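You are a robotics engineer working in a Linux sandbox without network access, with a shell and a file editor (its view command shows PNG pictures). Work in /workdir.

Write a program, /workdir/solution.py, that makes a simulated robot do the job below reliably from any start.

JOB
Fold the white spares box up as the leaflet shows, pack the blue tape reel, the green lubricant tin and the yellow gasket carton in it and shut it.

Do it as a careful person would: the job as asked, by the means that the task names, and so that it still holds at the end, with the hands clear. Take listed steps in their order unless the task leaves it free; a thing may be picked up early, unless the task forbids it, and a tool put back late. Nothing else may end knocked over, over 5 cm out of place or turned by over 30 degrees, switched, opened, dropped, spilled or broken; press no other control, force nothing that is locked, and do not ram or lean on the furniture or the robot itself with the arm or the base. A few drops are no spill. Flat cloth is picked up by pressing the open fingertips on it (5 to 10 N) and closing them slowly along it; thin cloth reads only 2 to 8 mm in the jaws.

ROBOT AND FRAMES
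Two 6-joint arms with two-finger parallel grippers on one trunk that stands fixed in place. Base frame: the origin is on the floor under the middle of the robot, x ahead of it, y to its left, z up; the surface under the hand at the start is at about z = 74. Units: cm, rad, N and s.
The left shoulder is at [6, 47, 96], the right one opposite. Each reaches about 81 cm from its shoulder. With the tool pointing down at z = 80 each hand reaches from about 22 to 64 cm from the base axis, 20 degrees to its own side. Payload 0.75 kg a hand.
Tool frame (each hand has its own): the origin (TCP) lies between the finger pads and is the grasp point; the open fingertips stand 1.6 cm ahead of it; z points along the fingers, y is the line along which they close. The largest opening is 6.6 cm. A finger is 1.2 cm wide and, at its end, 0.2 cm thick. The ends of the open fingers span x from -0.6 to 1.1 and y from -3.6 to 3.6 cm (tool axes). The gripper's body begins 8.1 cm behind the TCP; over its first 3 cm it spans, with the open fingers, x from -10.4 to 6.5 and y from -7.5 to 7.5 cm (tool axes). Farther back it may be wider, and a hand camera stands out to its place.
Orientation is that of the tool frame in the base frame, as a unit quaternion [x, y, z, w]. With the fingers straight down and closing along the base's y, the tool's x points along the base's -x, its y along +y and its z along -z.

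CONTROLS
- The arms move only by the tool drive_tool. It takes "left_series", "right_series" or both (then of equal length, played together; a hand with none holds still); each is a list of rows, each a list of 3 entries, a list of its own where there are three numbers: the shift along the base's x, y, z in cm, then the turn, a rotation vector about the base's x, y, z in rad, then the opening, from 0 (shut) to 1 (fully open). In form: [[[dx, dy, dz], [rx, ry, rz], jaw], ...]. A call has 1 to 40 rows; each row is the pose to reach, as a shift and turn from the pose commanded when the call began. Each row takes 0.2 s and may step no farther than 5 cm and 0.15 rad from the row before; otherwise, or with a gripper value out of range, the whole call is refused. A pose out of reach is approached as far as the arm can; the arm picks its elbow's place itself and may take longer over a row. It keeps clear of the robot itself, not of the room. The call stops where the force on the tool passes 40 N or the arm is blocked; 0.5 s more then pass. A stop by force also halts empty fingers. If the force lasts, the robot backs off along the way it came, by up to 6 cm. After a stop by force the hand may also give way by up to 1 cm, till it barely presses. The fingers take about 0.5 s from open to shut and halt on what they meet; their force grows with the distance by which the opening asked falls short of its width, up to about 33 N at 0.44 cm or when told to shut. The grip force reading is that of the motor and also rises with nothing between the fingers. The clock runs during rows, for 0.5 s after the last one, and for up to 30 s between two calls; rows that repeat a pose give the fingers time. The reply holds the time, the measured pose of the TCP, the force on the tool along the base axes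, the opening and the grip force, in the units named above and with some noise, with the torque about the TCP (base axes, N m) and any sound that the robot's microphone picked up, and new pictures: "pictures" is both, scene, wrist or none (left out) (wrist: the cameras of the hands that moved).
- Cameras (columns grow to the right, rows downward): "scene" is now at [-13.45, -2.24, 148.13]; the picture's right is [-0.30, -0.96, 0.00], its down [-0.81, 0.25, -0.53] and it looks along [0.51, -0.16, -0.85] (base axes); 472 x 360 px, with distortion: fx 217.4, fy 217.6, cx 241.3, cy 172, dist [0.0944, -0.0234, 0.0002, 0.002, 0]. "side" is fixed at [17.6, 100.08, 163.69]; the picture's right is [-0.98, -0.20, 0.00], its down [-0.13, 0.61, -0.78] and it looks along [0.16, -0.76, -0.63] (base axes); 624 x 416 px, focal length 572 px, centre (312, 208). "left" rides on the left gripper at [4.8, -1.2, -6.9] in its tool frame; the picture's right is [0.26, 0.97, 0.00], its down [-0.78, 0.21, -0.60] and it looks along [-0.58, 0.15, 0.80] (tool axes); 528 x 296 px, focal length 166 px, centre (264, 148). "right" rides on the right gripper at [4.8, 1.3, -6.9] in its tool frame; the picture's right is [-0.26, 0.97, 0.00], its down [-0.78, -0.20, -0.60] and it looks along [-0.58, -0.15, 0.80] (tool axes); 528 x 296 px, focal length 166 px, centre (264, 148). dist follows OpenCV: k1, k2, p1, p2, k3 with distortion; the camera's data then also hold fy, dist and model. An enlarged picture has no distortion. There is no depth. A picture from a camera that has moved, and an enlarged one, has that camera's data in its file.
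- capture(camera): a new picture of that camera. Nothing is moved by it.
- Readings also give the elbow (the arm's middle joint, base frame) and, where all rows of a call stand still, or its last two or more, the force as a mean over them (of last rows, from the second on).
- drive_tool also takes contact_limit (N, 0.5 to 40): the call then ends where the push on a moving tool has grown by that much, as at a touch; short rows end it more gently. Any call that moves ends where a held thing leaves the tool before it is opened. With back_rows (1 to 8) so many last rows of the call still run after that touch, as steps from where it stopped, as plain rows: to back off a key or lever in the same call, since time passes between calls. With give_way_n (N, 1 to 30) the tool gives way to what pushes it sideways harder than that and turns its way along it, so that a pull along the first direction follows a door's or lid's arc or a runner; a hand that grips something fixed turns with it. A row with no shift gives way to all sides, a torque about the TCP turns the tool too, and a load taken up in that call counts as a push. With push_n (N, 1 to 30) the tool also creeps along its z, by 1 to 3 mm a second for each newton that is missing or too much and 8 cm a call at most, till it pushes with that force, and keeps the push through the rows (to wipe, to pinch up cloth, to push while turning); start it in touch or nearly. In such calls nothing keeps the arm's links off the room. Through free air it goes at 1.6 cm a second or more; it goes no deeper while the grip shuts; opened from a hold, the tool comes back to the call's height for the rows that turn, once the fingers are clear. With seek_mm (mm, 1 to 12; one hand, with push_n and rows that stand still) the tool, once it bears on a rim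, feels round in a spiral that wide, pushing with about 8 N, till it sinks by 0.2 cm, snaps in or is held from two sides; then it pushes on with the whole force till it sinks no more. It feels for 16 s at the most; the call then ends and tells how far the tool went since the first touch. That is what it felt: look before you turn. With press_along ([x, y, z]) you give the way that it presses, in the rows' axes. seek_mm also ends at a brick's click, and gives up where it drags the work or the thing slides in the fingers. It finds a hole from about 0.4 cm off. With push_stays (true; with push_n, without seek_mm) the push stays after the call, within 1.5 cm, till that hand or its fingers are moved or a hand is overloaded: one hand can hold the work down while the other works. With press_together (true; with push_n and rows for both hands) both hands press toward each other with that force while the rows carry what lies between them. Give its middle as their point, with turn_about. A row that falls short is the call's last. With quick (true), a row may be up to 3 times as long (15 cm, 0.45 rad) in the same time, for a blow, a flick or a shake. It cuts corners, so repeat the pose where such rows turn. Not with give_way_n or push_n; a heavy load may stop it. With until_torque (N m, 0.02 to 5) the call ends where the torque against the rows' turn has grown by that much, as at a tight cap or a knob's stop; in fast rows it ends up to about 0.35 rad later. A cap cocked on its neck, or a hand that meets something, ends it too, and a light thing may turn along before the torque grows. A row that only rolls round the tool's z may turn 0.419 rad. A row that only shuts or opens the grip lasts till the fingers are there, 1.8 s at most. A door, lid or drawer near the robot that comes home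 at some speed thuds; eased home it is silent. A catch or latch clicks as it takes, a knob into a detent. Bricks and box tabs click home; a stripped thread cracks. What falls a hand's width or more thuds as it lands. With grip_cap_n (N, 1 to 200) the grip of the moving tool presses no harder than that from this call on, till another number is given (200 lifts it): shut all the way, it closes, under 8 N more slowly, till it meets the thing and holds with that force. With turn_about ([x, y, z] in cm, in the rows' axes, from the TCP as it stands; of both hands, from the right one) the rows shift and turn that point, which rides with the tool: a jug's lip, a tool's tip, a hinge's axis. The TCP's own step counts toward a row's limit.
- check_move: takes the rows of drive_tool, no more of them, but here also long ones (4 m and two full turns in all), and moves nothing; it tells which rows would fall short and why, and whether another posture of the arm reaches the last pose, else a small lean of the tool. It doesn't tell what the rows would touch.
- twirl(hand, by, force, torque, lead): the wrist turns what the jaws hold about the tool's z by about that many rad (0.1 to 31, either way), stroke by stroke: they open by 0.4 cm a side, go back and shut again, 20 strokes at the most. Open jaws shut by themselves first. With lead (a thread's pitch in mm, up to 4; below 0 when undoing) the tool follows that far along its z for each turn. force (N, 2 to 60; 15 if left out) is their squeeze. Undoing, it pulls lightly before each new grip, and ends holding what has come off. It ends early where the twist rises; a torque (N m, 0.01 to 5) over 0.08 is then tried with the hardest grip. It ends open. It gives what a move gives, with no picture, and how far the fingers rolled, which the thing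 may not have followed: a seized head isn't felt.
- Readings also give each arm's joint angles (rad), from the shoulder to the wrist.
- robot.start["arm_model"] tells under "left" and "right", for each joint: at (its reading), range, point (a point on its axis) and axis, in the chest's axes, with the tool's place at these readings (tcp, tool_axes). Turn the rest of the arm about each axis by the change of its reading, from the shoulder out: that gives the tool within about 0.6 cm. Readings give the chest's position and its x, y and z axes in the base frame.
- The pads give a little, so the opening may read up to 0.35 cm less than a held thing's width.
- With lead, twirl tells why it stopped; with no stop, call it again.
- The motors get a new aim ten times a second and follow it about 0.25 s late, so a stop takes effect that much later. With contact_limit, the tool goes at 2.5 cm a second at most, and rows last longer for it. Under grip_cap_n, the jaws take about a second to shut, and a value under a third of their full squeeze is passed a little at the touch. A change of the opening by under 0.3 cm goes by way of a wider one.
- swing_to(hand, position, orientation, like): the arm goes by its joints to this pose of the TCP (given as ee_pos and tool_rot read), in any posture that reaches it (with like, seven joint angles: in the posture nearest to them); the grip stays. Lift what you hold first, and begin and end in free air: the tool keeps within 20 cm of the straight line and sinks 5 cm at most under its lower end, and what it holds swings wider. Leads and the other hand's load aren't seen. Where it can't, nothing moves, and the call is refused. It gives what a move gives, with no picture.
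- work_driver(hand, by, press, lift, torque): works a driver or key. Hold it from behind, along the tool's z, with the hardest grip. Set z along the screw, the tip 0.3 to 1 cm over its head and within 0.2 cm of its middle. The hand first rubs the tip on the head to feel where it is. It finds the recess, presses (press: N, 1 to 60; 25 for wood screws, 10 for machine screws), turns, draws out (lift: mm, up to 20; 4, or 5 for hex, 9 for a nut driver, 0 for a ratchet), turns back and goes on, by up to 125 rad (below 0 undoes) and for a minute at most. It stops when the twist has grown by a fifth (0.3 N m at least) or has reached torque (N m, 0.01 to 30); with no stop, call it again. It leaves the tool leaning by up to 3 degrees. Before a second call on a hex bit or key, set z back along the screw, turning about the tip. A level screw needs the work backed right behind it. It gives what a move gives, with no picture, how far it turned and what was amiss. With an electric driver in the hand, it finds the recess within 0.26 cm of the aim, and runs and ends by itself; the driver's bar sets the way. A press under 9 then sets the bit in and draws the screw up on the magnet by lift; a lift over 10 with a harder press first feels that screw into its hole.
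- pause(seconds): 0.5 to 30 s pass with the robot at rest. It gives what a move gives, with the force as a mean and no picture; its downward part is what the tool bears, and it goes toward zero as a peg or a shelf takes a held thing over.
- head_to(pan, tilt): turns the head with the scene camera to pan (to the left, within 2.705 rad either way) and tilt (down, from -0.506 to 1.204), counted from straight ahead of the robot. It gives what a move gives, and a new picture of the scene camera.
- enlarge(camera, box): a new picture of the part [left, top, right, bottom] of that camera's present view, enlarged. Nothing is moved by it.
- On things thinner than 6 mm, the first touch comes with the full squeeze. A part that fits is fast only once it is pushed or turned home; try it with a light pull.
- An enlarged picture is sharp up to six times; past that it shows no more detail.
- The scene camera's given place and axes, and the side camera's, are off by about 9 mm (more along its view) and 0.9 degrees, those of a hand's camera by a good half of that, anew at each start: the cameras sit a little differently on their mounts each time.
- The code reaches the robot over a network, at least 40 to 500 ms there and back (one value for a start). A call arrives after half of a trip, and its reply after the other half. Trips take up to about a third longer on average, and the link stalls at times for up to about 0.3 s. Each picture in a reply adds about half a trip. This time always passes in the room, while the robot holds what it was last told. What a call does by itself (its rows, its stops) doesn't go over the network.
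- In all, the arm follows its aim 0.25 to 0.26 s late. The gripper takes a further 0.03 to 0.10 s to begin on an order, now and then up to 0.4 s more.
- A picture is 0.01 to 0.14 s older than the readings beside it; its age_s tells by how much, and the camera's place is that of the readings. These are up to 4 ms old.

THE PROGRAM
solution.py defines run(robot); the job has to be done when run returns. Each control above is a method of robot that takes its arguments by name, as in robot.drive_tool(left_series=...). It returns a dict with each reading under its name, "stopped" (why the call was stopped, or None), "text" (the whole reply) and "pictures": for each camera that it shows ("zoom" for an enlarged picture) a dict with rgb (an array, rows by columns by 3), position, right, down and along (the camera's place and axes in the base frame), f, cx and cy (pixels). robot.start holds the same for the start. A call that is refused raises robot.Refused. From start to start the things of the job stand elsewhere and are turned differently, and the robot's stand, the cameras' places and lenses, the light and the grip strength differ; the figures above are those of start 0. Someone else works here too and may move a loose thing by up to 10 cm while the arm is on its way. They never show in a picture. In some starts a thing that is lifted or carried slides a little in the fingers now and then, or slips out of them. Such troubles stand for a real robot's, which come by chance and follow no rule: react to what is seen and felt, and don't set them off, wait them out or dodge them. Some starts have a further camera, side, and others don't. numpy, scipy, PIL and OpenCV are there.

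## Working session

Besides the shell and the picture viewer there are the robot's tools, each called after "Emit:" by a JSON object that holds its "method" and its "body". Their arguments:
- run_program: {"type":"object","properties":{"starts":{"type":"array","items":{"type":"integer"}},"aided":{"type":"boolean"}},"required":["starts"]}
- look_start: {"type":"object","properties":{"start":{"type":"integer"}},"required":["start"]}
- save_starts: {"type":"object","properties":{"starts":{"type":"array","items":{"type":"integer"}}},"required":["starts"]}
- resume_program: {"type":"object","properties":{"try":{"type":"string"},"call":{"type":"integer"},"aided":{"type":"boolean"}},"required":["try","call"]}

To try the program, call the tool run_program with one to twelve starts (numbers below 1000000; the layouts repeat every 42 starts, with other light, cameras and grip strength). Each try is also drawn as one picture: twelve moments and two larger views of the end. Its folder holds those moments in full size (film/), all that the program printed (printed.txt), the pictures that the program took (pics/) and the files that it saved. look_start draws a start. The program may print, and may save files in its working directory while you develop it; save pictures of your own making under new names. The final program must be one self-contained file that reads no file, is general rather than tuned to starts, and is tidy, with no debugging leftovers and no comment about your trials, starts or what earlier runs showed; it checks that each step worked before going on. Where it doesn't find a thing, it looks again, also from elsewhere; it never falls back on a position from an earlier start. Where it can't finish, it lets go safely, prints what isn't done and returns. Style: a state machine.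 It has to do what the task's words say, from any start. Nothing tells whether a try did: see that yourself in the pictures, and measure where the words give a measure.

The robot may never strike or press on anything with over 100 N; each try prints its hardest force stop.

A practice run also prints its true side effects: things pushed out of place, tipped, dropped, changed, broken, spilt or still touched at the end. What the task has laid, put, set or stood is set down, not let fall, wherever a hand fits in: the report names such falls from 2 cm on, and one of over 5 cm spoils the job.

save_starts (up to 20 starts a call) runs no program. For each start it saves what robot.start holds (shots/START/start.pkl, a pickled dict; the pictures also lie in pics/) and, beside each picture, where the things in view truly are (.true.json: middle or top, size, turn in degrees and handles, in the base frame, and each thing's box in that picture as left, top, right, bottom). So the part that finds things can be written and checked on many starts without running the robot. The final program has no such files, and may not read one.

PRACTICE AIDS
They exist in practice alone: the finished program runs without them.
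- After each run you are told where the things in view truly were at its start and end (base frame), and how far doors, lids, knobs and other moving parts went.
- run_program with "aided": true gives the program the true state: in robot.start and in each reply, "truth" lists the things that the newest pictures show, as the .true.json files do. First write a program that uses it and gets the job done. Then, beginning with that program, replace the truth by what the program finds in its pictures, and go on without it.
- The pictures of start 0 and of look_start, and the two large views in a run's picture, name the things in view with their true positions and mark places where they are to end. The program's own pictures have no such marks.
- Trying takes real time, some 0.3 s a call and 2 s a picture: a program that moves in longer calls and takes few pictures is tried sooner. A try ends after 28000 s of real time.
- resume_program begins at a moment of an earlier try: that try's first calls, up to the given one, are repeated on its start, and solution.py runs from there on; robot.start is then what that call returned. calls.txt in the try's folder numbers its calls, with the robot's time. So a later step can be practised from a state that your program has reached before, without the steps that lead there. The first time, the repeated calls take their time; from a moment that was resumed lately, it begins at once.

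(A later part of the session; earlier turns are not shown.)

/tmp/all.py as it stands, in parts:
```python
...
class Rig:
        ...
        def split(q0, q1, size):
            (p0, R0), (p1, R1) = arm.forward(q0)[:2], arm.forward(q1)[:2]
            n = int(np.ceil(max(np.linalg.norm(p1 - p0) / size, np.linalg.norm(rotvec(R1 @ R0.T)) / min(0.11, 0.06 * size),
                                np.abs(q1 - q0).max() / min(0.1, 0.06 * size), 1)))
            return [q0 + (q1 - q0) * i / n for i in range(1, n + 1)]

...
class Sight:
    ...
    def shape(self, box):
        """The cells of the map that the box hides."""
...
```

```bash
cd /workdir; cat src/job.py
```

```text
# ---------------------------------------------------------------- the things
CARRY_FORCE = 12.0
SLANTS = (0, 12, 24, 34, 44)


def hover(pose):
    """The pose from which the hand's camera sees all of a thing that is to be gripped in this one."""
    return back_off(pose, 7 / -pose[1][2, 2])


class Packer(Folder):
    def look_for(self, thing, near, within):
        """Looks with the head's camera closely at each patch of a thing's colour, and failing that with the hands' from above."""
        def view(place, reach):
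            return self.cal.scene_view(self.enlarge(place + reach * np.array([U + V, U - V, V - U, -U - V])))

        wide = view(near, within)
        patches = [place + TABLE * UP for place, _ in thing.guesses(wide, thing.pixels(wide), near, within)]
        for place in sorted(patches, key=lambda place: self.gap(place[None], thing)[0] <= 0):
            if thing.find(view(place, 12), self.box, place, 5):
                return True
        for arm, place in ((self.right, (32, -8)), (self.left, (32, 12)), (self.right, (44, -20)), (self.left, (48, 18))):
            self.park(self.other(arm))
            q = arm.posture(np.array([*place, TABLE + 22]), axes(lean(12, U), U))
            if q is not None:
                self.travel(arm, q, OPENING)
                if thing.find(arm.view(self.capture(arm)), self.box, near, 60):
                    return True
        return False

    def picks(self, thing, steepest):
        """The best ways to grip a thing: (cost, arm, poses, (heading, slant)); the fingers close across their heading."""
        middle, card = self.box.local(thing.place) + thing.size[2] / 2 * UP, self.box.outline()
        points, blocks = hand_shape(min(OPENING, thing.size[1] + 2.0))
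        headings = np.radians(np.arange(0, 360, 20)) if thing.round else thing.yaw - self.box.yaw + np.array([0, np.pi])
        options = []
        for slant, heading, side, cant in product(SLANTS, headings, (1, -1), (0,) if thing.round else (0, 9, -9)):
            toward = turn(UP * heading) @ U
            R = turn(toward * np.radians(cant)) @ axes(lean(slant, toward), side * toward)
            pose = (middle + R[:, 2] * (thing.size[2] / 2 - 0.3 - 0.55 * abs(R[2, 0]) - 1.5 * abs(R[2, 1])) / -R[2, 2], R)
            if slant <= steepest and (slant or side > 0):
                tip, R = self.pose(*pose)
                gap = min(self.gap(tip + points @ R.T, thing).min(), block_gap(card, (tip, R), blocks) + 0.4)
                cost = (slant / 20) ** 2 + abs(cant) / 3 + np.exp((0.8 - gap) / 0.35)
                options += [(cost, arm, [hover(pose), pose], (heading, slant)) for arm in (self.left, self.right)]
        return [pick for arm, slant in product((self.left, self.right), SLANTS)
                for pick in self.rank([o for o in options if o[1] is arm and o[3][1] == slant], card, 3, BODY)]

    def move(self, thing, targets, steepest=44):
        """Takes a thing to one of the targets: (cost, place in the base frame, the heading to set it down with or None)."""
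        options, start = [], self.box.local(thing.place)
        for cost, arm, poses, (heading, slant), _ in self.picks(thing, steepest):
            shoulder = arm.points[0]
            near = []
            for target in sorted((t for t in targets if np.linalg.norm((t[1] - shoulder)[:2]) < 58 + 0.4 * slant), key=lambda t: t[0]):
                if len(near) < 8 and all(np.linalg.norm(target[1] - t[1]) > 2.5 for t in near):
                    near.append(target)
            for more, place, wanted in near:
                swing = np.arctan2(*(place - shoulder)[1::-1]) - np.arctan2(*(thing.place - shoulder)[1::-1])
                turns = swing + np.array([0, 0.7, -0.7]) if wanted is None else wanted - self.box.yaw - heading + np.array([0, np.pi])
                for spin in (turns + np.pi) % (2 * np.pi) - np.pi:
                    def carried(part):
                        R = turn(UP * spin * part)
                        return start + part * (self.box.local(place) - start) + R @ (poses[1][0] - start), R @ poses[1][1]

                    way = [raised(carried(part), 4) for part in (0.2, 0.5, 0.8)] + [hover(carried(1)), carried(1)]
                    options.append((cost + more + 0.3 * abs(spin), arm, poses + way, (place, spin)))
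        cost, arm, poses, (place, spin), _ = self.only(self.rank(options, self.box.outline(), 1, BODY), 'move the ' + thing.name)
        yield cost
        print('   move', thing.name, arm.hand, round(cost, 1), thing.place, '->', place, 'spin', round(spin, 2), (self.box.R @ poses[1][1])[:, 2])  #dev
        self.park(self.other(arm))
        self.travel(arm, arm.posture(*self.pose(*poses[0])), min(OPENING, thing.size[1] + 2.0))
        was, yaw = thing.place, thing.yaw
        seen = thing.find(arm.view(self.capture(arm)), self.box, was, 14)
        self.attempts[thing.name] = 0 if seen else self.attempts[thing.name] + 1
        if self.attempts[thing.name] % 2:      # once the head's camera has found it again, that will do
            thing.place = None
            raise Failed(f'the {thing.name} is not where it was')
        self.check(thing)  #dev
        twist = 0.0 if thing.round else (thing.yaw - yaw + np.pi / 2) % np.pi - np.pi / 2
        if np.linalg.norm(thing.place - was) > 2.0 or abs(twist) > 0.25:
            raise Failed(f'the {thing.name} has moved')
        tip, R = self.pose(*poses[1])
        hold = turn(UP * twist) @ (tip - was), turn(UP * twist) @ R
        self.rig.move(arm, (thing.place + hold[0] + 2.4 * UP, hold[1]), step=2)
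        self.rig.settle(arm)
        self.rig.move(arm, (thing.place + hold[0], None))
        self.rig.settle(arm, 0.2, 1)
        self.rig.grip(arm, 0, hold=3, grip_cap_n=CARRY_FORCE)
        self.log(arm)  #dev
        if abs(arm.width - thing.size[1] + 0.1) > 0.45:
            thing.place = None
            raise Failed(f'the {thing.name} was not gripped')
        self.rig.anchor(arm)
        self.bring(arm, thing, hold, place, spin - twist)

    def bring(self, arm, thing, hold, place, spin):
        """Carries a gripped thing no higher than it must go, sets it down and looks where it lies.

        If the hand meets something it tries a higher way, and failing that it puts the thing back."""
        def pose(part, height):
            R = turn(UP * spin * part)
            return start + part * (place - start) + R @ hold[0] + height * UP, R @ hold[1]

        def lead(path, step):
            stopped = self.rig.follow(arm, path, step=step)
            if arm.width < thing.size[1] - 0.7:
                thing.place = None
                raise Failed(f'the {thing.name} slipped out of the fingers')
            self.rig.settle(arm, 0.15, 2)
            self.log(arm)  #dev
            return stopped

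        start, card = thing.place, self.box.outline()
        parts = np.linspace(0, 1, int(np.linalg.norm(place - start) / 1.5) + 3)
        heights = []
        for at in start + parts[:, None] * (place - start):
            under = card[np.linalg.norm((card - at)[:, :2], axis=1) < thing.radius + 3.5, 2]
            crowded = self.gap(at[None], thing)[0] < thing.radius + 3.5 or self.box.holds(at)
            heights.append(max(under.max(initial=0) - at[2] + 1.2, Clutter.LOW + 0.4 if crowded else 2.0))
        up = self.rig.line(arm, [pose(0, heights[0])])
        way = up[-1:] + self.rig.line(arm, [pose(*stop) for stop in zip(parts, heights)], up[-1])
        self.rig.line(arm, [pose(1, 0)], way[-1])      # fails, if it must, before the thing is lifted
        lead(up, 1.0)
        if lead(way, 1.6) and lead([lifted(arm.q, 12), lifted(way[-1], 12), way[-1]], 1.6):
            lead([lifted(arm.q, 6), lifted(way[0], 12), way[0]], 1.6)
            place, spin = start, 0.0
        lead(self.rig.line(arm, [pose(1, 2.3 if self.box.holds(place) else 1.2)]), 1.0)
        self.rig.move(arm, pose(1, 0), step=0.6)
        self.rig.bear(arm, -3 * UP)
        self.rig.grip(arm, min(OPENING, arm.width + 0.9), hold=2)
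        self.rig.anchor(arm)
        self.rig.move(arm, (arm.tip - 2.5 * arm.R[:, 2], None), hover(pose(1, 0)), step=1.5, push=np.zeros(3))
        thing.place, thing.yaw = place, thing.yaw + spin
        if not thing.find(arm.view(self.capture(arm)), self.box, place, 14):
            thing.place = None
        self.check(thing)  #dev

    def fetch(self, thing):
        """Draws a thing nearer that lies too far off to be gripped."""
        ways = np.array([-7 * turn(UP * swerve) @ unit(thing.place * [1, 1, 0]) for swerve in np.linspace(-0.6, 1.2, 7)])
        ends = thing.place + ways
        cramped = np.exp(1.5 - np.minimum(self.spare_room(ends, thing), ends[:, 0] - STAND_EDGE - 14))
        best = np.argmin(cramped + 0.2 * np.linalg.norm(ends - self.right.points[0], axis=1))
        options, way = [], self.box.R.T @ ways[best]
        for arm, slant, side, short in product((self.left, self.right), (34, 44, 50), (1, -1), (0, 0.6, 1.2)):
            reach = self.box.R.T @ unit((thing.place - arm.points[0]) * [1, 1, 0])
            pose = (self.box.local(thing.place) + (thing.size[2] + 0.4) * UP - short * reach, axes(lean(slant, reach), side * reach))
            options.append((cramped[best] + 2 * short + 2 * (1 + unit(way) @ reach), arm, pose, way))
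        yield from self.slide(options, 'fetch the ' + thing.name, 6, BODY)
        thing.place = None

    def spare_room(self, places, thing):
        """How far a thing would be from the card and from all else at each of these places."""
        hull = cv2.convexHull(self.box.outline()[:, :2].astype(np.float32))
        card = [-cv2.pointPolygonTest(hull, (x, y), True) for x, y, _ in places]
        return np.minimum(self.gap(places, thing), card) - thing.radius

    def free_places(self, thing):
        """Places on the table with room for a thing and the fingers, and how much room each has to spare."""
        places = map_points(self.box.origin[2])[::6, 20:-20:6][self.clutter.seen[::6, 20:-20:6]]
        spare = self.spare_room(places, thing) - 1.8
        return places[spare > 0], spare[spare > 0]

    def slot(self, thing):
        """The place in the box near a thing's own at which it has most room."""
        best = (-np.inf,)
        for shift in product(np.arange(-1.5, 1.6, 0.25), repeat=2):
            place = np.r_[thing.slot + shift, CARD]
            rim = thing.solid(place, 0)
            gaps = [other.gap(self.box.world(rim)).min() for other in self.things
                    if other.inside and other.place is not None and other is not thing]
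            best = max(best, (min(0.6, room_in_box(rim), *gaps) - 0.2 * np.linalg.norm(shift), *place))
        return self.box.world(best[1:])

    def packed(self, thing):
        """Whether it lies in the box, clear of the other things and of the ways of the wings and the tuck flap."""
        if not thing.inside:
            return False
        rim = thing.solid(thing.place, thing.yaw)
        earlier = [other.gap(rim).min() for other in self.things[:self.things.index(thing)]]
        return room_in_box(self.box.local(rim)) > -0.2 and min(earlier, default=0) > -0.35


def room_in_box(points):
    return min(8.1 - np.abs(points[:, 0]).max(), points[:, 1].min() + 4.1, 5.6 - points[:, 1].max())


# ---------------------------------------------------------------- the job
# Spots (x, y, turn, tilt) at which both arms reach well for each stage, the better ones first.
def spots(xs, ys, turns):
    return [np.array([x, y, yaw, 0.0]) for yaw, y, x in product(turns, ys, xs)]


LENGTHWAYS = spots((35, 33, 31), (5, 8, 2), (-90, -75, -105))
CROSSWAYS = spots((47, 44, 50, 31), (7, 4), (0,))
FRONTWAYS = spots((34, 32), (5, 2, 9), (0, -10))
ROLLING = spots((35, 33), (2, 4, 0), (3, 12))
TIPPING = spots((33, 31), (3, 0, 6), (-30, -42))
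TIPPED = spots((24,), (7.5,), (-69, -63, -75)) + spots((27,), (1, 4), (-50,)) + spots((25.5, 22.5), (7.5, 10, 4), (-69, -60))
SHUTTING = spots((35, 37, 33), (2, 4, 0), (-5,))
EARS = ('earFL', 'earFR', 'earBR', 'earBL')
LIFTED = 8


class Job(Packer):
    """The states. Each one judges the box as it was last seen, does one thing and names the state that follows."""
    seatings = 0

    def price(self, steps, spot=None):
        """What the dearest of the steps would cost with the box at this spot."""
        was, worst = self.box, 0.0
        self.box = was if spot is None else was.at(*spot)
        try:
            base = self.card_cost(self.box)
            for step in steps:
                worst = max(worst, next(step())) if base + worst < self.too_dear else worst
            return base + worst
        except Failed:
            return np.inf
        finally:
            self.box = was

    def work(self, choices, spots, fair=5.0):
        """Does the first step of one of the choices if that can be done well here; else takes the box to a better spot."""
        astray = min(np.sum(((spot - self.box.spot) / [3, 3, 9, 10]) ** 2) for spot in spots)
        best = (self.too_dear, None, None)
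        for spot, steps in product([None] * int(astray < fair) + spots, choices):
            cost = self.price(steps, spot) + (astray if spot is None else 0.0)
            print('      price', spot, round(cost, 1))  #dev
            if cost < best[0] - 1.0 and (spot is None or np.abs((spot - self.box.spot) / [1, 1, 3, 10]).max() > 1):
                best = (cost, spot, steps)
            if best[0] < fair:
                break
        _, spot, steps = best
        if steps is None:
            raise NoWay('there is no spot at which the hands reach')
        self.do(steps[0]() if spot is None else self.carry(spot) if any(self.wall_grasps()) else self.drag(spot))

    def do(self, step):
        self.stale = True
        for _ in step:
            pass

    def do_first(self, step, *others):
        """Does the first of the steps for which there is a way."""
        try:
            next(step)
        except NoWay:
            if not others:
                raise
            return self.do_first(*others)
        self.do(step)

    def flat_spots(self):
        yaw = self.box.spot[2]
        return [np.r_[spot[:2], yaw, 0] for spot in (LENGTHWAYS[:9] if abs(yaw + 90) < 45 else CROSSWAYS)]

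    def route(self):
        """Points of the table that the card will sweep over."""
        def first_clear(spots, angles):
            box = Box(self.box.origin, 0, angles)
            return max(spots, key=lambda spot: min(2.5, self.clutter.gap(box.at(*spot).outline()).min()))

        sides = dict.fromkeys(('sideL', 'sideR') + EARS, 90)
        tray = dict(sides, front=90, top=90, inner=90)
        stages = [(self.flat_spots(), {}), (LENGTHWAYS, {}), (FRONTWAYS, sides), (ROLLING, dict(sides, front=20, top=40)), (TIPPING, tray),
                  (TIPPED, dict(tray, back=45)), (SHUTTING, dict(tray, back=45))]
        points, was = [], self.box.spot
        for spots, angles in stages:
            spot = first_clear(spots, angles)
            points += [Box(self.box.origin, 0, angles).at(*at).outline() for at in np.linspace(was, spot, 9)[2 * (not points):]]
            was = spot
        return cKDTree(np.vstack(points)[:, :2])

    def survey(self):
        self.calibrate()
        middle = np.array([44, 0, TABLE])
        view = self.cal.scene_view(self.enlarge(middle + np.array(list(product((-22, 30), (-44, 52), (0,)))), 0))
        for thing in self.things:
            if not thing.find(view, self.box, middle, 42) and not self.look_for(thing, middle, 32):
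                raise Failed(f'the {thing.name} is not to be seen')
            self.check(thing)  #dev
        self.clutter = Clutter(view, self.box, self.things)
        self.zone = self.route()
        return 'clear'

    def in_the_way(self, thing):
        return self.zone.query(thing.solid(thing.place, thing.yaw)[:, :2])[0].min() < 2.8

    def found(self, thing):
        if thing.place is None and not self.look_for(thing, np.array([44, -8, TABLE]), 42):
            raise Failed(f'the {thing.name} is not to be seen')
        return thing

    def clear(self):
        todo = [thing for thing in self.things if self.in_the_way(self.found(thing))]
        if not todo:
            return 'sides'
        thing = min(todo, key=lambda thing: np.linalg.norm(thing.place - self.right.points[0]))
        places, spare = self.free_places(thing)
        reach, far = (np.linalg.norm((places - point)[:, :2], axis=1) for point in (self.right.points[0], thing.place))
        costs = 0.05 * far + np.maximum(reach - 54, 0) ** 2 / 25 + 2 * np.exp(-spare / 0.7) + np.maximum(28 - reach, 0) / 2
        aside = self.zone.query(places[:, :2])[0] > thing.radius + 3.6
        best = places[np.argmin(costs + 100 * ~aside)]
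        halfway = 9 + 0.15 * np.linalg.norm(places - best, axis=1) + 0.2 * np.maximum(reach - 54, 0) + np.exp(-spare)
        costs = np.where(aside, costs, np.where(far > 4, halfway, np.inf))
        self.do_first(self.move(thing, [(cost, place, None) for cost, place in zip(costs, places) if cost < self.too_dear]),
                      self.fetch(thing))
        return 'clear'

    def flap_steps(self, flap, fold, offsets=(0, 2, -2)):
        """A flap that has twice stayed flat when prised is pinched up first."""
        pinch = self.box.angles[flap.name] < LIFTED and self.attempts[flap.name] % 4 > 1
        return [partial(self.lift, flap, offsets)] * int(pinch) + [partial(fold, flap)]

    def sides(self):
        todo = [flap for flap in SIDES if self.box.angles[flap.name] < 84]
        if not todo:
            return 'ears'
        todo.sort(key=lambda flap: (self.box.angles[flap.name] < LIFTED, -(self.box.R @ flap.out)[0]))
        self.work([self.flap_steps(flap, self.fold_side) for flap in todo], LENGTHWAYS if any(self.wall_grasps()) else self.flat_spots())
        return 'sides'

    def ears(self):
        todo = [name for name in EARS if self.box.angles[name] < 68]
        if not todo:
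            return 'crease'
        self.work([[partial(self.fold_ear, todo[0])]], spots((37,), (5, 2, 8), (-90,)) + LENGTHWAYS)
        return 'ears'

    def crease(self):
        angles, tries = self.box.angles, self.attempts[CREASING]
        if angles['front'] > 8 and (angles['top'] + angles['inner'] > 23 or tries > 4):
            return 'front'
        started = angles['front'] + angles['top'] + angles['inner'] >= LIFTED + 3 * (tries % 2)
        first = self.fold_inner if self.attempts['inner'] % 3 == 2 else partial(self.lift, FRONT)
        self.work([[first] * (not started) + [self.crease_front]], FRONTWAYS)
        return 'crease'

    def rolled(self):
        """Whether the front wall stands, as it does only with its inner panel down; once its tabs have clicked the tray is fast."""
        if self.box.angles['front'] < 75 and not self.fixed:
            self.rig.clicks = 0
            return False
        tray = {**dict.fromkeys(('sideL', 'sideR', 'earFL', 'earFR'), 90), **ROLLED}
        self.box.bend(tray)
        self.fixed = tray if self.rig.clicks else {}
        return True

    def front(self):
        if not self.rolled():
            self.seatings = 0
            self.work([[self.roll]], ROLLING, 13)
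        elif self.seatings < (1 if self.fixed else 3):
            self.seatings += 1
            self.do(self.seat())
        else:
            return 'back'
        return 'front'

    def back(self):
        if not self.rolled():
            return 'front'
        if self.box.angles['back'] > 33:
            self.box.bend({'earBL': 89, 'earBR': 89})
            return 'wings'
        self.work([[self.raise_back]], TIPPING)
        return 'back'

    def wings(self):
        todo = [flap for flap in WINGS if self.box.angles[flap.name] < 86]
        if not todo:
            return 'tuck'
        self.work([self.flap_steps(todo[0], self.fold_wing, (0,))], [spot + [0, 0, 0, self.box.angles['back']] for spot in TIPPED], 9)
        return 'wings'

    def tuck(self):
        if self.box.angles['tilt'] > 5:
            self.do(self.carry(SHUTTING[0]))
        elif self.box.angles['flap'] < 42:
            self.work([[self.fold_tuck]], SHUTTING)
        else:
            return 'pack'
        return 'tuck'

    def pack(self):
        if np.abs((SHUTTING[0] - self.box.spot) / [3, 3, 10, 5]).max() > 1:
            self.do(self.carry(SHUTTING[0]))
            return 'pack'
        for thing in self.things:
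            seen = copy(thing)
            if thing.inside and not seen.find(self.scene, self.box, self.box.origin, 10):
                thing.place = None
            elif thing.inside and (thing.place is None or np.linalg.norm(seen.place - thing.place) > 0.8):
                thing.place, thing.yaw, thing.inside = seen.place, seen.yaw, seen.inside
        thing = next((thing for thing in self.things if not self.packed(self.found(thing))), None)
        if thing is None:
            return 'close'
        places, spare = self.free_places(thing)
        costs = (0.3 * np.linalg.norm(places[:, :2] - [36, -16], axis=1) + 2 * np.exp(-spare / 0.7)
                 + 9 * (np.linalg.norm(places - thing.place, axis=1) < 4))
        self.do_first(self.move(thing, [(0.0, self.slot(thing), self.box.yaw)], 24),
                      self.move(thing, [(cost, place, None) for cost, place in zip(costs, places)]), self.fetch(thing))
        return 'pack'

    def close(self):
        over = self.box.angles['back'] + self.box.angles['lid']
        if self.box.angles['back'] > 80 and over > 175:
            return 'done'
        if over > 150:
            self.attempts['ajar'] += 1
            self.do(self.nudge() if over < 168 and self.attempts['ajar'] % 2 else
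                    self.press(folded(self.box.angles, 'lid', 0, 19, -0.1), 14, 'press the lid down', [SHUT]))
        else:
            self.work([[self.shut]], SHUTTING)
        return 'close'

    def withdraw(self):
        """Lets go of whatever the hands hold or press on and draws them back."""
        for arm in (self.left, self.right):
            self.rig.anchor(arm)
            if arm.tip[2] < TABLE + 16:
                self.rig.follow(arm, [arm.goal], width=min(OPENING, arm.width + 1.5), push=np.zeros(3), hold=2)
                self.leave(arm)


# state: (what it stands for, how many turns it may take)
STATES = {'survey': ('find the blank and the things', 3), 'clear': ('clear the work place', 24), 'sides': ('fold the sides up', 28),
          'ears': ('fold the ears in', 18), 'crease': (CREASING, 24), 'front': ('roll the front wall home', 36),
          'back': ('fold the back wall up', 9), 'wings': ('fold the wings in', 32),
          'tuck': ('fold the tuck flap in', 8), 'pack': ('pack the things', 20),
          'close': (CLOSING, 16)}


def run(robot):
    job, state = begin(robot)  #dev
    job, state = Job(robot), 'survey'  #final
    turns, troubles = Counter(), (Failed, robot.Refused, ValueError, cv2.error)      # the last two: a fit with nothing to go on
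    while state != 'done' and turns[state] < STATES[state][1]:
        turns[state] += 1
        try:
            if job.stale:
                job.look()
            job.turn(state)  #dev
            state, job.too_dear = getattr(job, state)(), TOO_DEAR
        except troubles as trouble:
            print(f'Could not {STATES[state][0]}: {trouble}')
            if isinstance(trouble, NoWay):
                job.too_dear = min(3 * job.too_dear, 9 * TOO_DEAR)
            with suppress(*troubles):
                job.withdraw()
    with suppress(*troubles):
        job.park()
    left = [] if state == 'done' else [what for what, _ in list(STATES.values())[list(STATES).index(state):]]
    job.finish(state, turns)  #dev
    print('Not done: ' + '; '.join(left) if left else 'The box is folded, packed and shut.')
```

View /workdir/runs/116_start170/film.png

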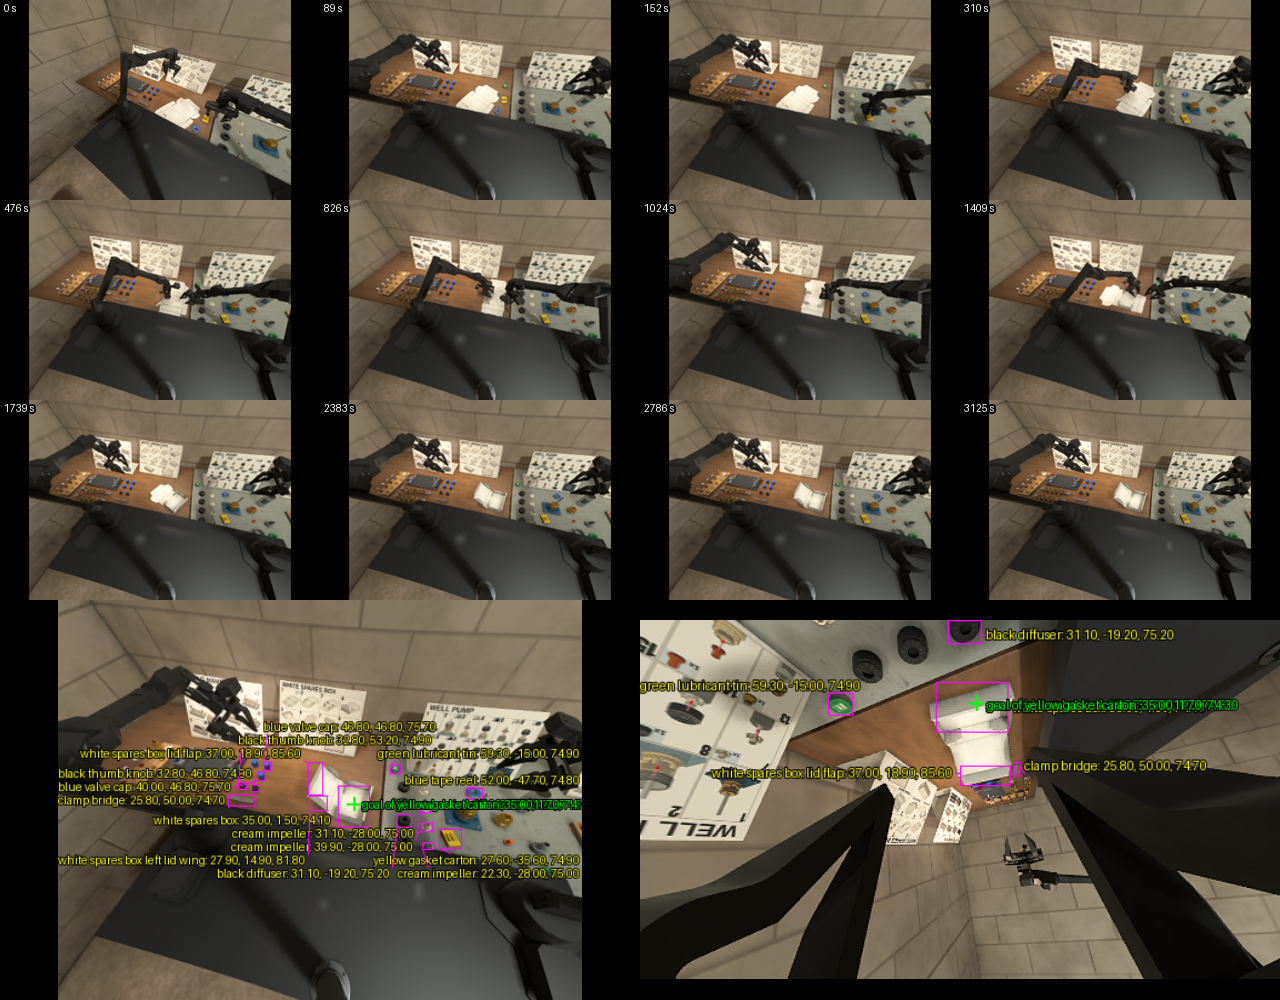

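```bash
cd /workdir; ls runs/116_start193/pics | tail -8; grep -n "grip_cap_n\|grip_cap" runs/116_start170/calls.txt | cut -c1-200 | tail -12; wc -l runs/116_start170/calls.txt; head -3 runs/116_start170/calls.txt | cut -c1-300; ls runs/116_start170/pics | grep png | awk 'NR>150' | tr '\n' ' '
```

```text
760_zoom.json
760_zoom.png
813_zoom.json
813_zoom.png
814_zoom.json
814_zoom.png
815_zoom.json
815_zoom.png
1395 runs/116_start170/calls.txt
1 5.1 s drive_tool
2 11.6 s drive_tool
3 13.0 s head_to
1346_left.png 1347_zoom.png 1348_zoom.png 1349_zoom.png 1350_zoom.png 1351_zoom.png 1355_right.png 1358_left.png 1361_right.png 1364_left.png 1365_zoom.png 1366_zoom.png 1367_zoom.png 1368_zoom.png 1369_zoom.png 1372_right.png 1375_left.png 1378_right.png 1381_left.png 1382_zoom.png 1383_zoom.png 1384_zoom.png 1385_zoom.png 1386_zoom.png 1389_right.png 1392_left.png 1395_right.png 1398_left.png 1399_zoom.png 1400_zoom.png 1401_zoom.png 1402_zoom.png 1403_zoom.png 1407_right.png 1410_left.png 1413_right.png 1416_left.png 1417_zoom.png 1418_zoom.png 1419_zoom.png 1420_zoom.png 1421_zoom.png 1424_right.png 1427_left.png 1430_right.png 1433_left.png 1434_zoom.png 1435_zoom.png 1436_zoom.png 1437_zoom.png 1438_zoom.png 1441_right.png 1444_left.png 1447_right.png 1450_left.png 1451_zoom.png 1452_zoom.png 1453_zoom.png 1454_zoom.png 1455_zoom.png 1458_right.png 1462_left.png 1465_right.png 1468_left.png 170_zoom.png 171_left.png 172_zoom.png 173_right.png 174_zoom.png 190_zoom.png 246_zoom.png 247_zoom.png 248_zoom.png 299_zoom.png 300_zoom.png 301_zoom.png 313_zoom.png 331_zoom.png 332_zoom.png 333_zoom.png 375_zoom.png 376_zoom.png 377_zoom.png 378_zoom.png 379_zoom.png 380_zoom.png 412_zoom.png 413_zoom.png 414_zoom.png 428_zoom.png 456_zoom.png 457_zoom.png 458_zoom.png 481_zoom.png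 482_zoom.png 483_zoom.png 511_zoom.png 512_zoom.png 513_zoom.png 541_zoom.png 542_zoom.png 543_zoom.png 558_zoom.png 575_zoom.png 576_zoom.png 577_zoom.png 593_zoom.png 594_zoom.png 595_zoom.png 609_zoom.png 645_zoom.png 646_zoom.png 647_zoom.png 663_zoom.png 664_zoom.png 665_zoom.png 680_zoom.png 681_zoom.png 682_zoom.png 697_zoom.png 731_zoom.png 732_zoom.png 733_zoom.png 749_zoom.png 750_zoom.png 751_zoom.png 768_zoom.png 769_zoom.png 770_zoom.png 798_zoom.png 799_zoom.png 800_zoom.png 812_zoom.png 826_zoom.png 872_zoom.png 873_zoom.png 874_zoom.png 883_zoom.png 884_zoom.png 885_zoom.png 900_zoom.png 919_zoom.png 920_zoom.png 921_zoom.png 933_zoom.png 968_zoom.png 969_zoom.png 970_zoom.png 997_zoom.png 998_zoom.png 999_zoom.png 
```

```bash
cd /workdir; cat > /tmp/endm.py <<'E'
import sys,glob,cv2,numpy as np
run=sys.argv[1]
tiles=[]
for d in sorted(glob.glob(f'/workdir/runs/{run}_start*')):
    z=sorted(glob.glob(d+'/pics/*zoom*.png'))
    im=cv2.imread(z[-1])
    s=400/max(im.shape[:2]); im=cv2.resize(im,None,fx=s,fy=s,interpolation=cv2.INTER_AREA)
    t=np.zeros((400,400,3),np.uint8); t[:im.shape[0],:im.shape[1]]=im
    cv2.putText(t,d.split('start')[-1],(5,25),0,0.9,(0,255,255),2)
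    tiles.append(t)
while len(tiles)%4: tiles.append(np.zeros((400,400,3),np.uint8))
cv2.imwrite('/tmp/endm.png',np.vstack([np.hstack(tiles[i:i+4]) for i in range(0,len(tiles),4)]))
E
python3 /tmp/endm.py 116
```

```text
(no output)
```

View /tmp/endm.png

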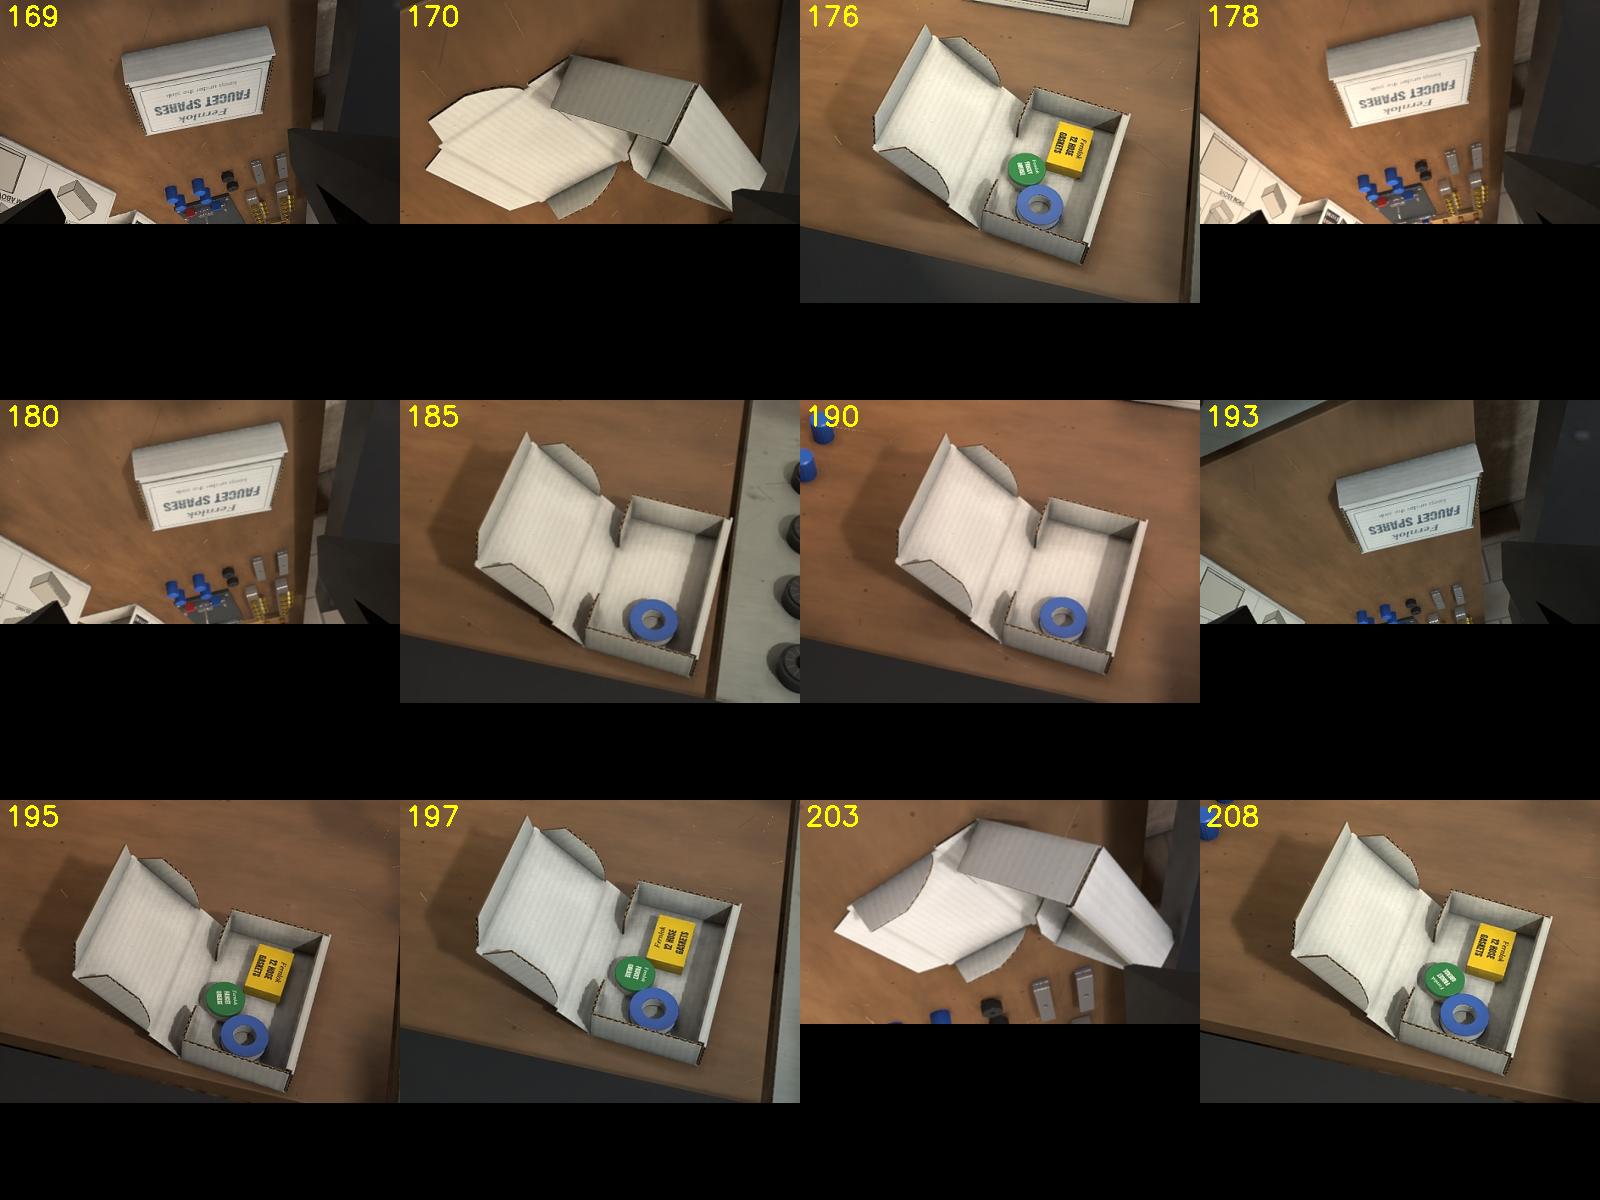

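```bash
cd /workdir; cat > /tmp/endm.py <<'E'
import sys,glob,cv2,os,numpy as np
run=sys.argv[1]
tiles=[]
for d in sorted(glob.glob(f'/workdir/runs/{run}_start*')):
    z=sorted(glob.glob(d+'/pics/*zoom*.png'),key=lambda p:int(os.path.basename(p).split('_')[0]))
    ims=[cv2.imread(p) for p in z[-4:]]
    sc=[im for im in ims if im.shape[0]/im.shape[1]>0.7]
    im=(sc or ims)[-1]
    s=min(360/im.shape[1],275/im.shape[0]); im=cv2.resize(im,None,fx=s,fy=s,interpolation=cv2.INTER_AREA)
    t=np.zeros((276,361,3),np.uint8); t[:im.shape[0],:im.shape[1]]=im
    cv2.putText(t,d.split('start')[-1],(5,25),0,0.9,(0,255,255),2)
    tiles.append(t)
while len(tiles)%4: tiles.append(np.zeros_like(tiles[0]))
cv2.imwrite('/tmp/endm.png',np.vstack([np.hstack(tiles[i:i+4]) for i in range(0,len(tiles),4)]))
E
python3 /tmp/endm.py 116; ls runs/116_start170/pics | grep png | sort -n | awk -F_ '$1<170 || ($1>1080 && $1<1185)' | tr '\n' ' '; sed -n 1040,1085p runs/116_start170/calls.txt | tr '\n' ';'
```

```text
000_left.png 000_right.png 000_scene.png 000_side.png 005_scene.png 006_zoom.png 007_left.png 008_zoom.png 009_left.png 011_zoom.png 012_left.png 013_left.png 015_left.png 020_right.png 022_zoom.png 023_right.png 025_zoom.png 026_right.png 028_zoom.png 029_right.png 030_right.png 034_zoom.png 037_right.png 056_right.png 059_zoom.png 061_right.png 082_right.png 084_zoom.png 087_right.png 109_right.png 112_zoom.png 128_zoom.png 1099_zoom.png 1100_zoom.png 1101_zoom.png 1113_zoom.png 1128_zoom.png 1129_zoom.png 1130_zoom.png 1132_right.png 1140_zoom.png 1141_zoom.png 1142_zoom.png 1143_zoom.png 1144_zoom.png 1145_zoom.png 1147_right.png 1150_left.png 1153_right.png 1156_left.png 1157_zoom.png 1158_zoom.png 1159_zoom.png 1160_zoom.png 1161_zoom.png 1164_right.png 1168_left.png 1171_right.png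 1174_left.png 1175_zoom.png 1176_zoom.png 1177_zoom.png 1178_zoom.png 1179_zoom.png 1182_right.png 1040 2119.2 s drive_tool;1041 2120.5 s drive_tool;1042 2128.0 s drive_tool;1043 2128.9 s drive_tool;1044 2130.2 s drive_tool;1045 2131.5 s drive_tool;1046 2135.7 s drive_tool;1047 2135.9 s enlarge;1048 2142.4 s drive_tool;1049 2143.3 s drive_tool;1050 2144.2 s drive_tool;1051 2145.6 s drive_tool;1052 2146.9 s drive_tool;1053 2150.2 s drive_tool;1054 2152.9 s drive_tool;1055 2155.2 s drive_tool;1056 2159.9 s pause;1057 2161.7 s drive_tool;1058 2163.0 s drive_tool;1059 2164.8 s drive_tool;1060 2170.6 s drive_tool;1061 2170.8 s enlarge;1062 2171.0 s enlarge;1063 2171.2 s enlarge;1064 2179.3 s drive_tool;1065 2179.5 s capture;1066 2180.9 s drive_tool;1067 2181.8 s drive_tool;1068 2183.3 s drive_tool;1069 2187.8 s drive_tool;1070 2189.2 s drive_tool;1071 2191.1 s drive_tool;1072 2196.9 s drive_tool;1073 2197.1 s enlarge;1074 2197.5 s enlarge;1075 2197.8 s enlarge;1076 2198.1 s enlarge;1077 2198.4 s enlarge;1078 2198.7 s enlarge;1079 2205.2 s drive_tool;1080 2205.4 s capture;1081 2211.4 s drive_tool;1082 2217.3 s drive_tool;1083 2217.5 s capture;1084 2223.4 s drive_tool;1085 2229.3 s drive_tool;
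```

View /tmp/endm.png

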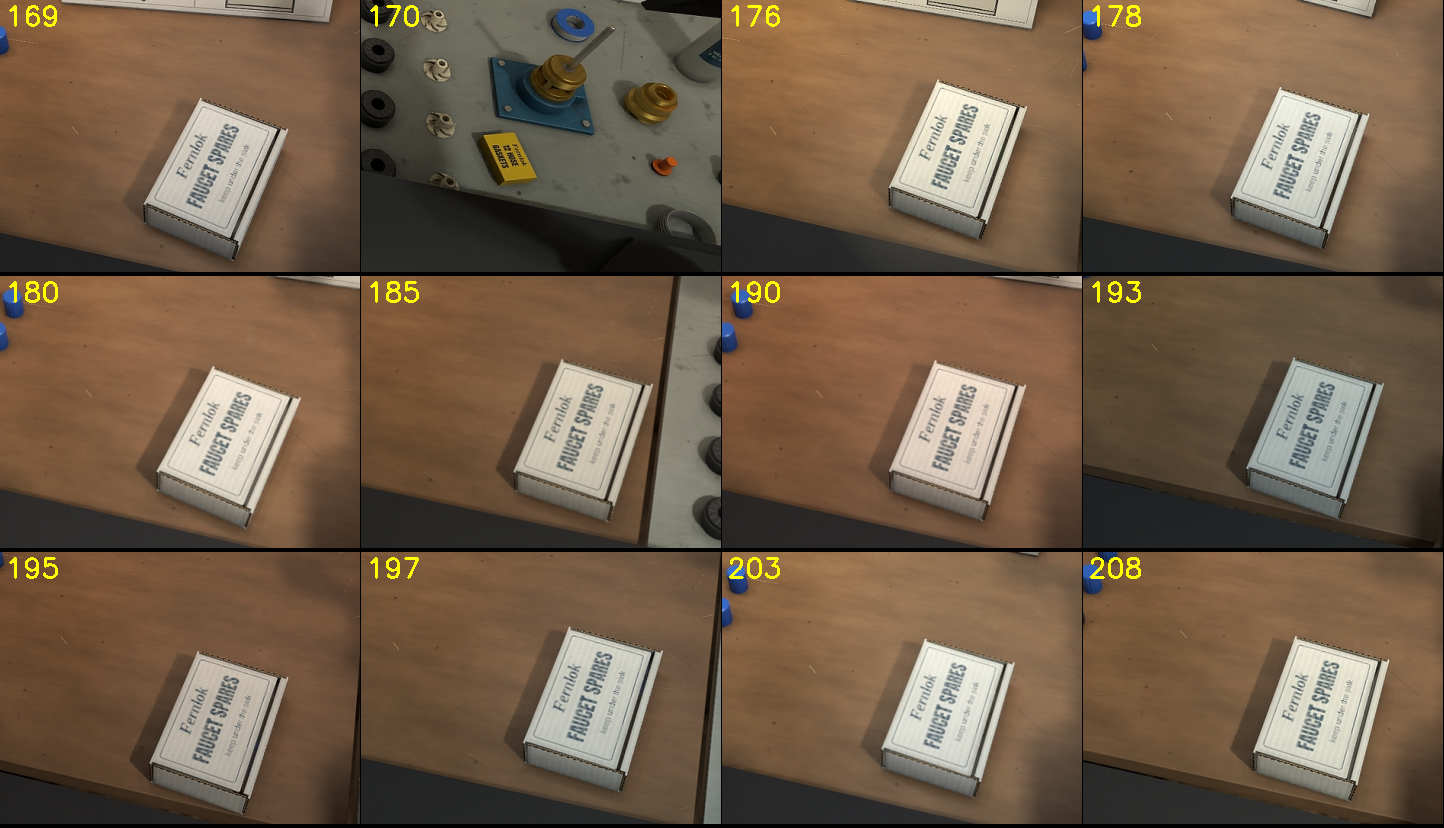

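```bash
cd /workdir/runs/116_start170/pics; python3 -c "
import cv2,numpy as np
T=[]
for n in ['034_zoom','112_zoom','109_right','1132_right','1141_zoom','1142_zoom']:
    im=cv2.imread(n+'.png'); s=min(620/im.shape[1],400/im.shape[0]); im=cv2.resize(im,None,fx=s,fy=s)
    t=np.zeros((401,621,3),np.uint8); t[:im.shape[0],:im.shape[1]]=im; cv2.putText(t,n,(5,25),0,0.8,(0,255,255),2); T.append(t)
cv2.imwrite('/tmp/m.png',np.vstack([np.hstack(T[i:i+2]) for i in (0,2,4)]))
"; cat /tmp/off.py; cd /workdir; grep -n "MAP_Y\|map_points\|map_cells\|wood_edge\|clutter" src/{head,vision,arm,track,calib,work,steps}.py
```

```text
import sys,pickle,builtins,os
os.makedirs('/tmp/offw',exist_ok=True); os.chdir('/tmp/offw')
src=''.join(open(f'/workdir/src/{n}.py').read() for n in 'head vision arm find track calib work steps job'.split())
src='\n'.join(l for l in src.split('\n') if not l.endswith('#final'))+open('/workdir/src/dbg.py').read()
exec(compile(src,'all','exec'),globals())
print=builtins.print
register()
def load(run,n):
    b,state=pickle.load(open(f'/workdir/runs/{run}/ck{n:04d}.pkl','rb'))
    b.clutter,b.zone,scene=pickle.load(open(f'/workdir/runs/{run}/base.pkl','rb')); b.views={'scene':scene}
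    for t,f in zip(b.things,things()): t.colour=f.colour
    return b
src/vision.py:115:        self.slack, self.wood_edge = slack, -np.inf
src/vision.py:156:        return self.on_table(points)[..., 1] > self.wood_edge
src/track.py:14:    def __init__(self, view, clutter):
src/track.py:15:        self.view, view.wood_edge = view, clutter.wood_edge
src/track.py:16:        self.near_clutter = clutter.low < 0.5
src/track.py:20:        view, points = self.view, map_points(TABLE)
src/track.py:24:        card = np.where(points[..., 1] > view.wood_edge + 1, grey, np.minimum(grey, np.clip((light + 0.3) / 0.1, -0.1, 1)))
src/track.py:26:        self.card = (card * (view.inside(px) & ahead & (hidden < 0.5) & ~self.near_clutter)).astype(np.float32)
src/track.py:33:            cells = map_cells(self.view.on_table(box.world(corners)))[:, ::-1]
src/work.py:42:        self.box = self.cal = self.clutter = self.scene = None
src/work.py:73:        return [Sight(view, self.clutter) for view in views]
src/work.py:139:        """How far points of the base frame are from the clutter and from the things that lie outside the box."""
src/work.py:140:        if self.clutter is None:
src/work.py:143:        return np.min([thing.gap(points) for thing in others + [self.clutter]], 0)
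src/work.py:146:        """What it costs to have the box lie like this, near the clutter or the robot's stand."""
src/work.py:152:        """What it costs to have the hand in these poses, near the table, the stand, the clutter or the card's points."""
```

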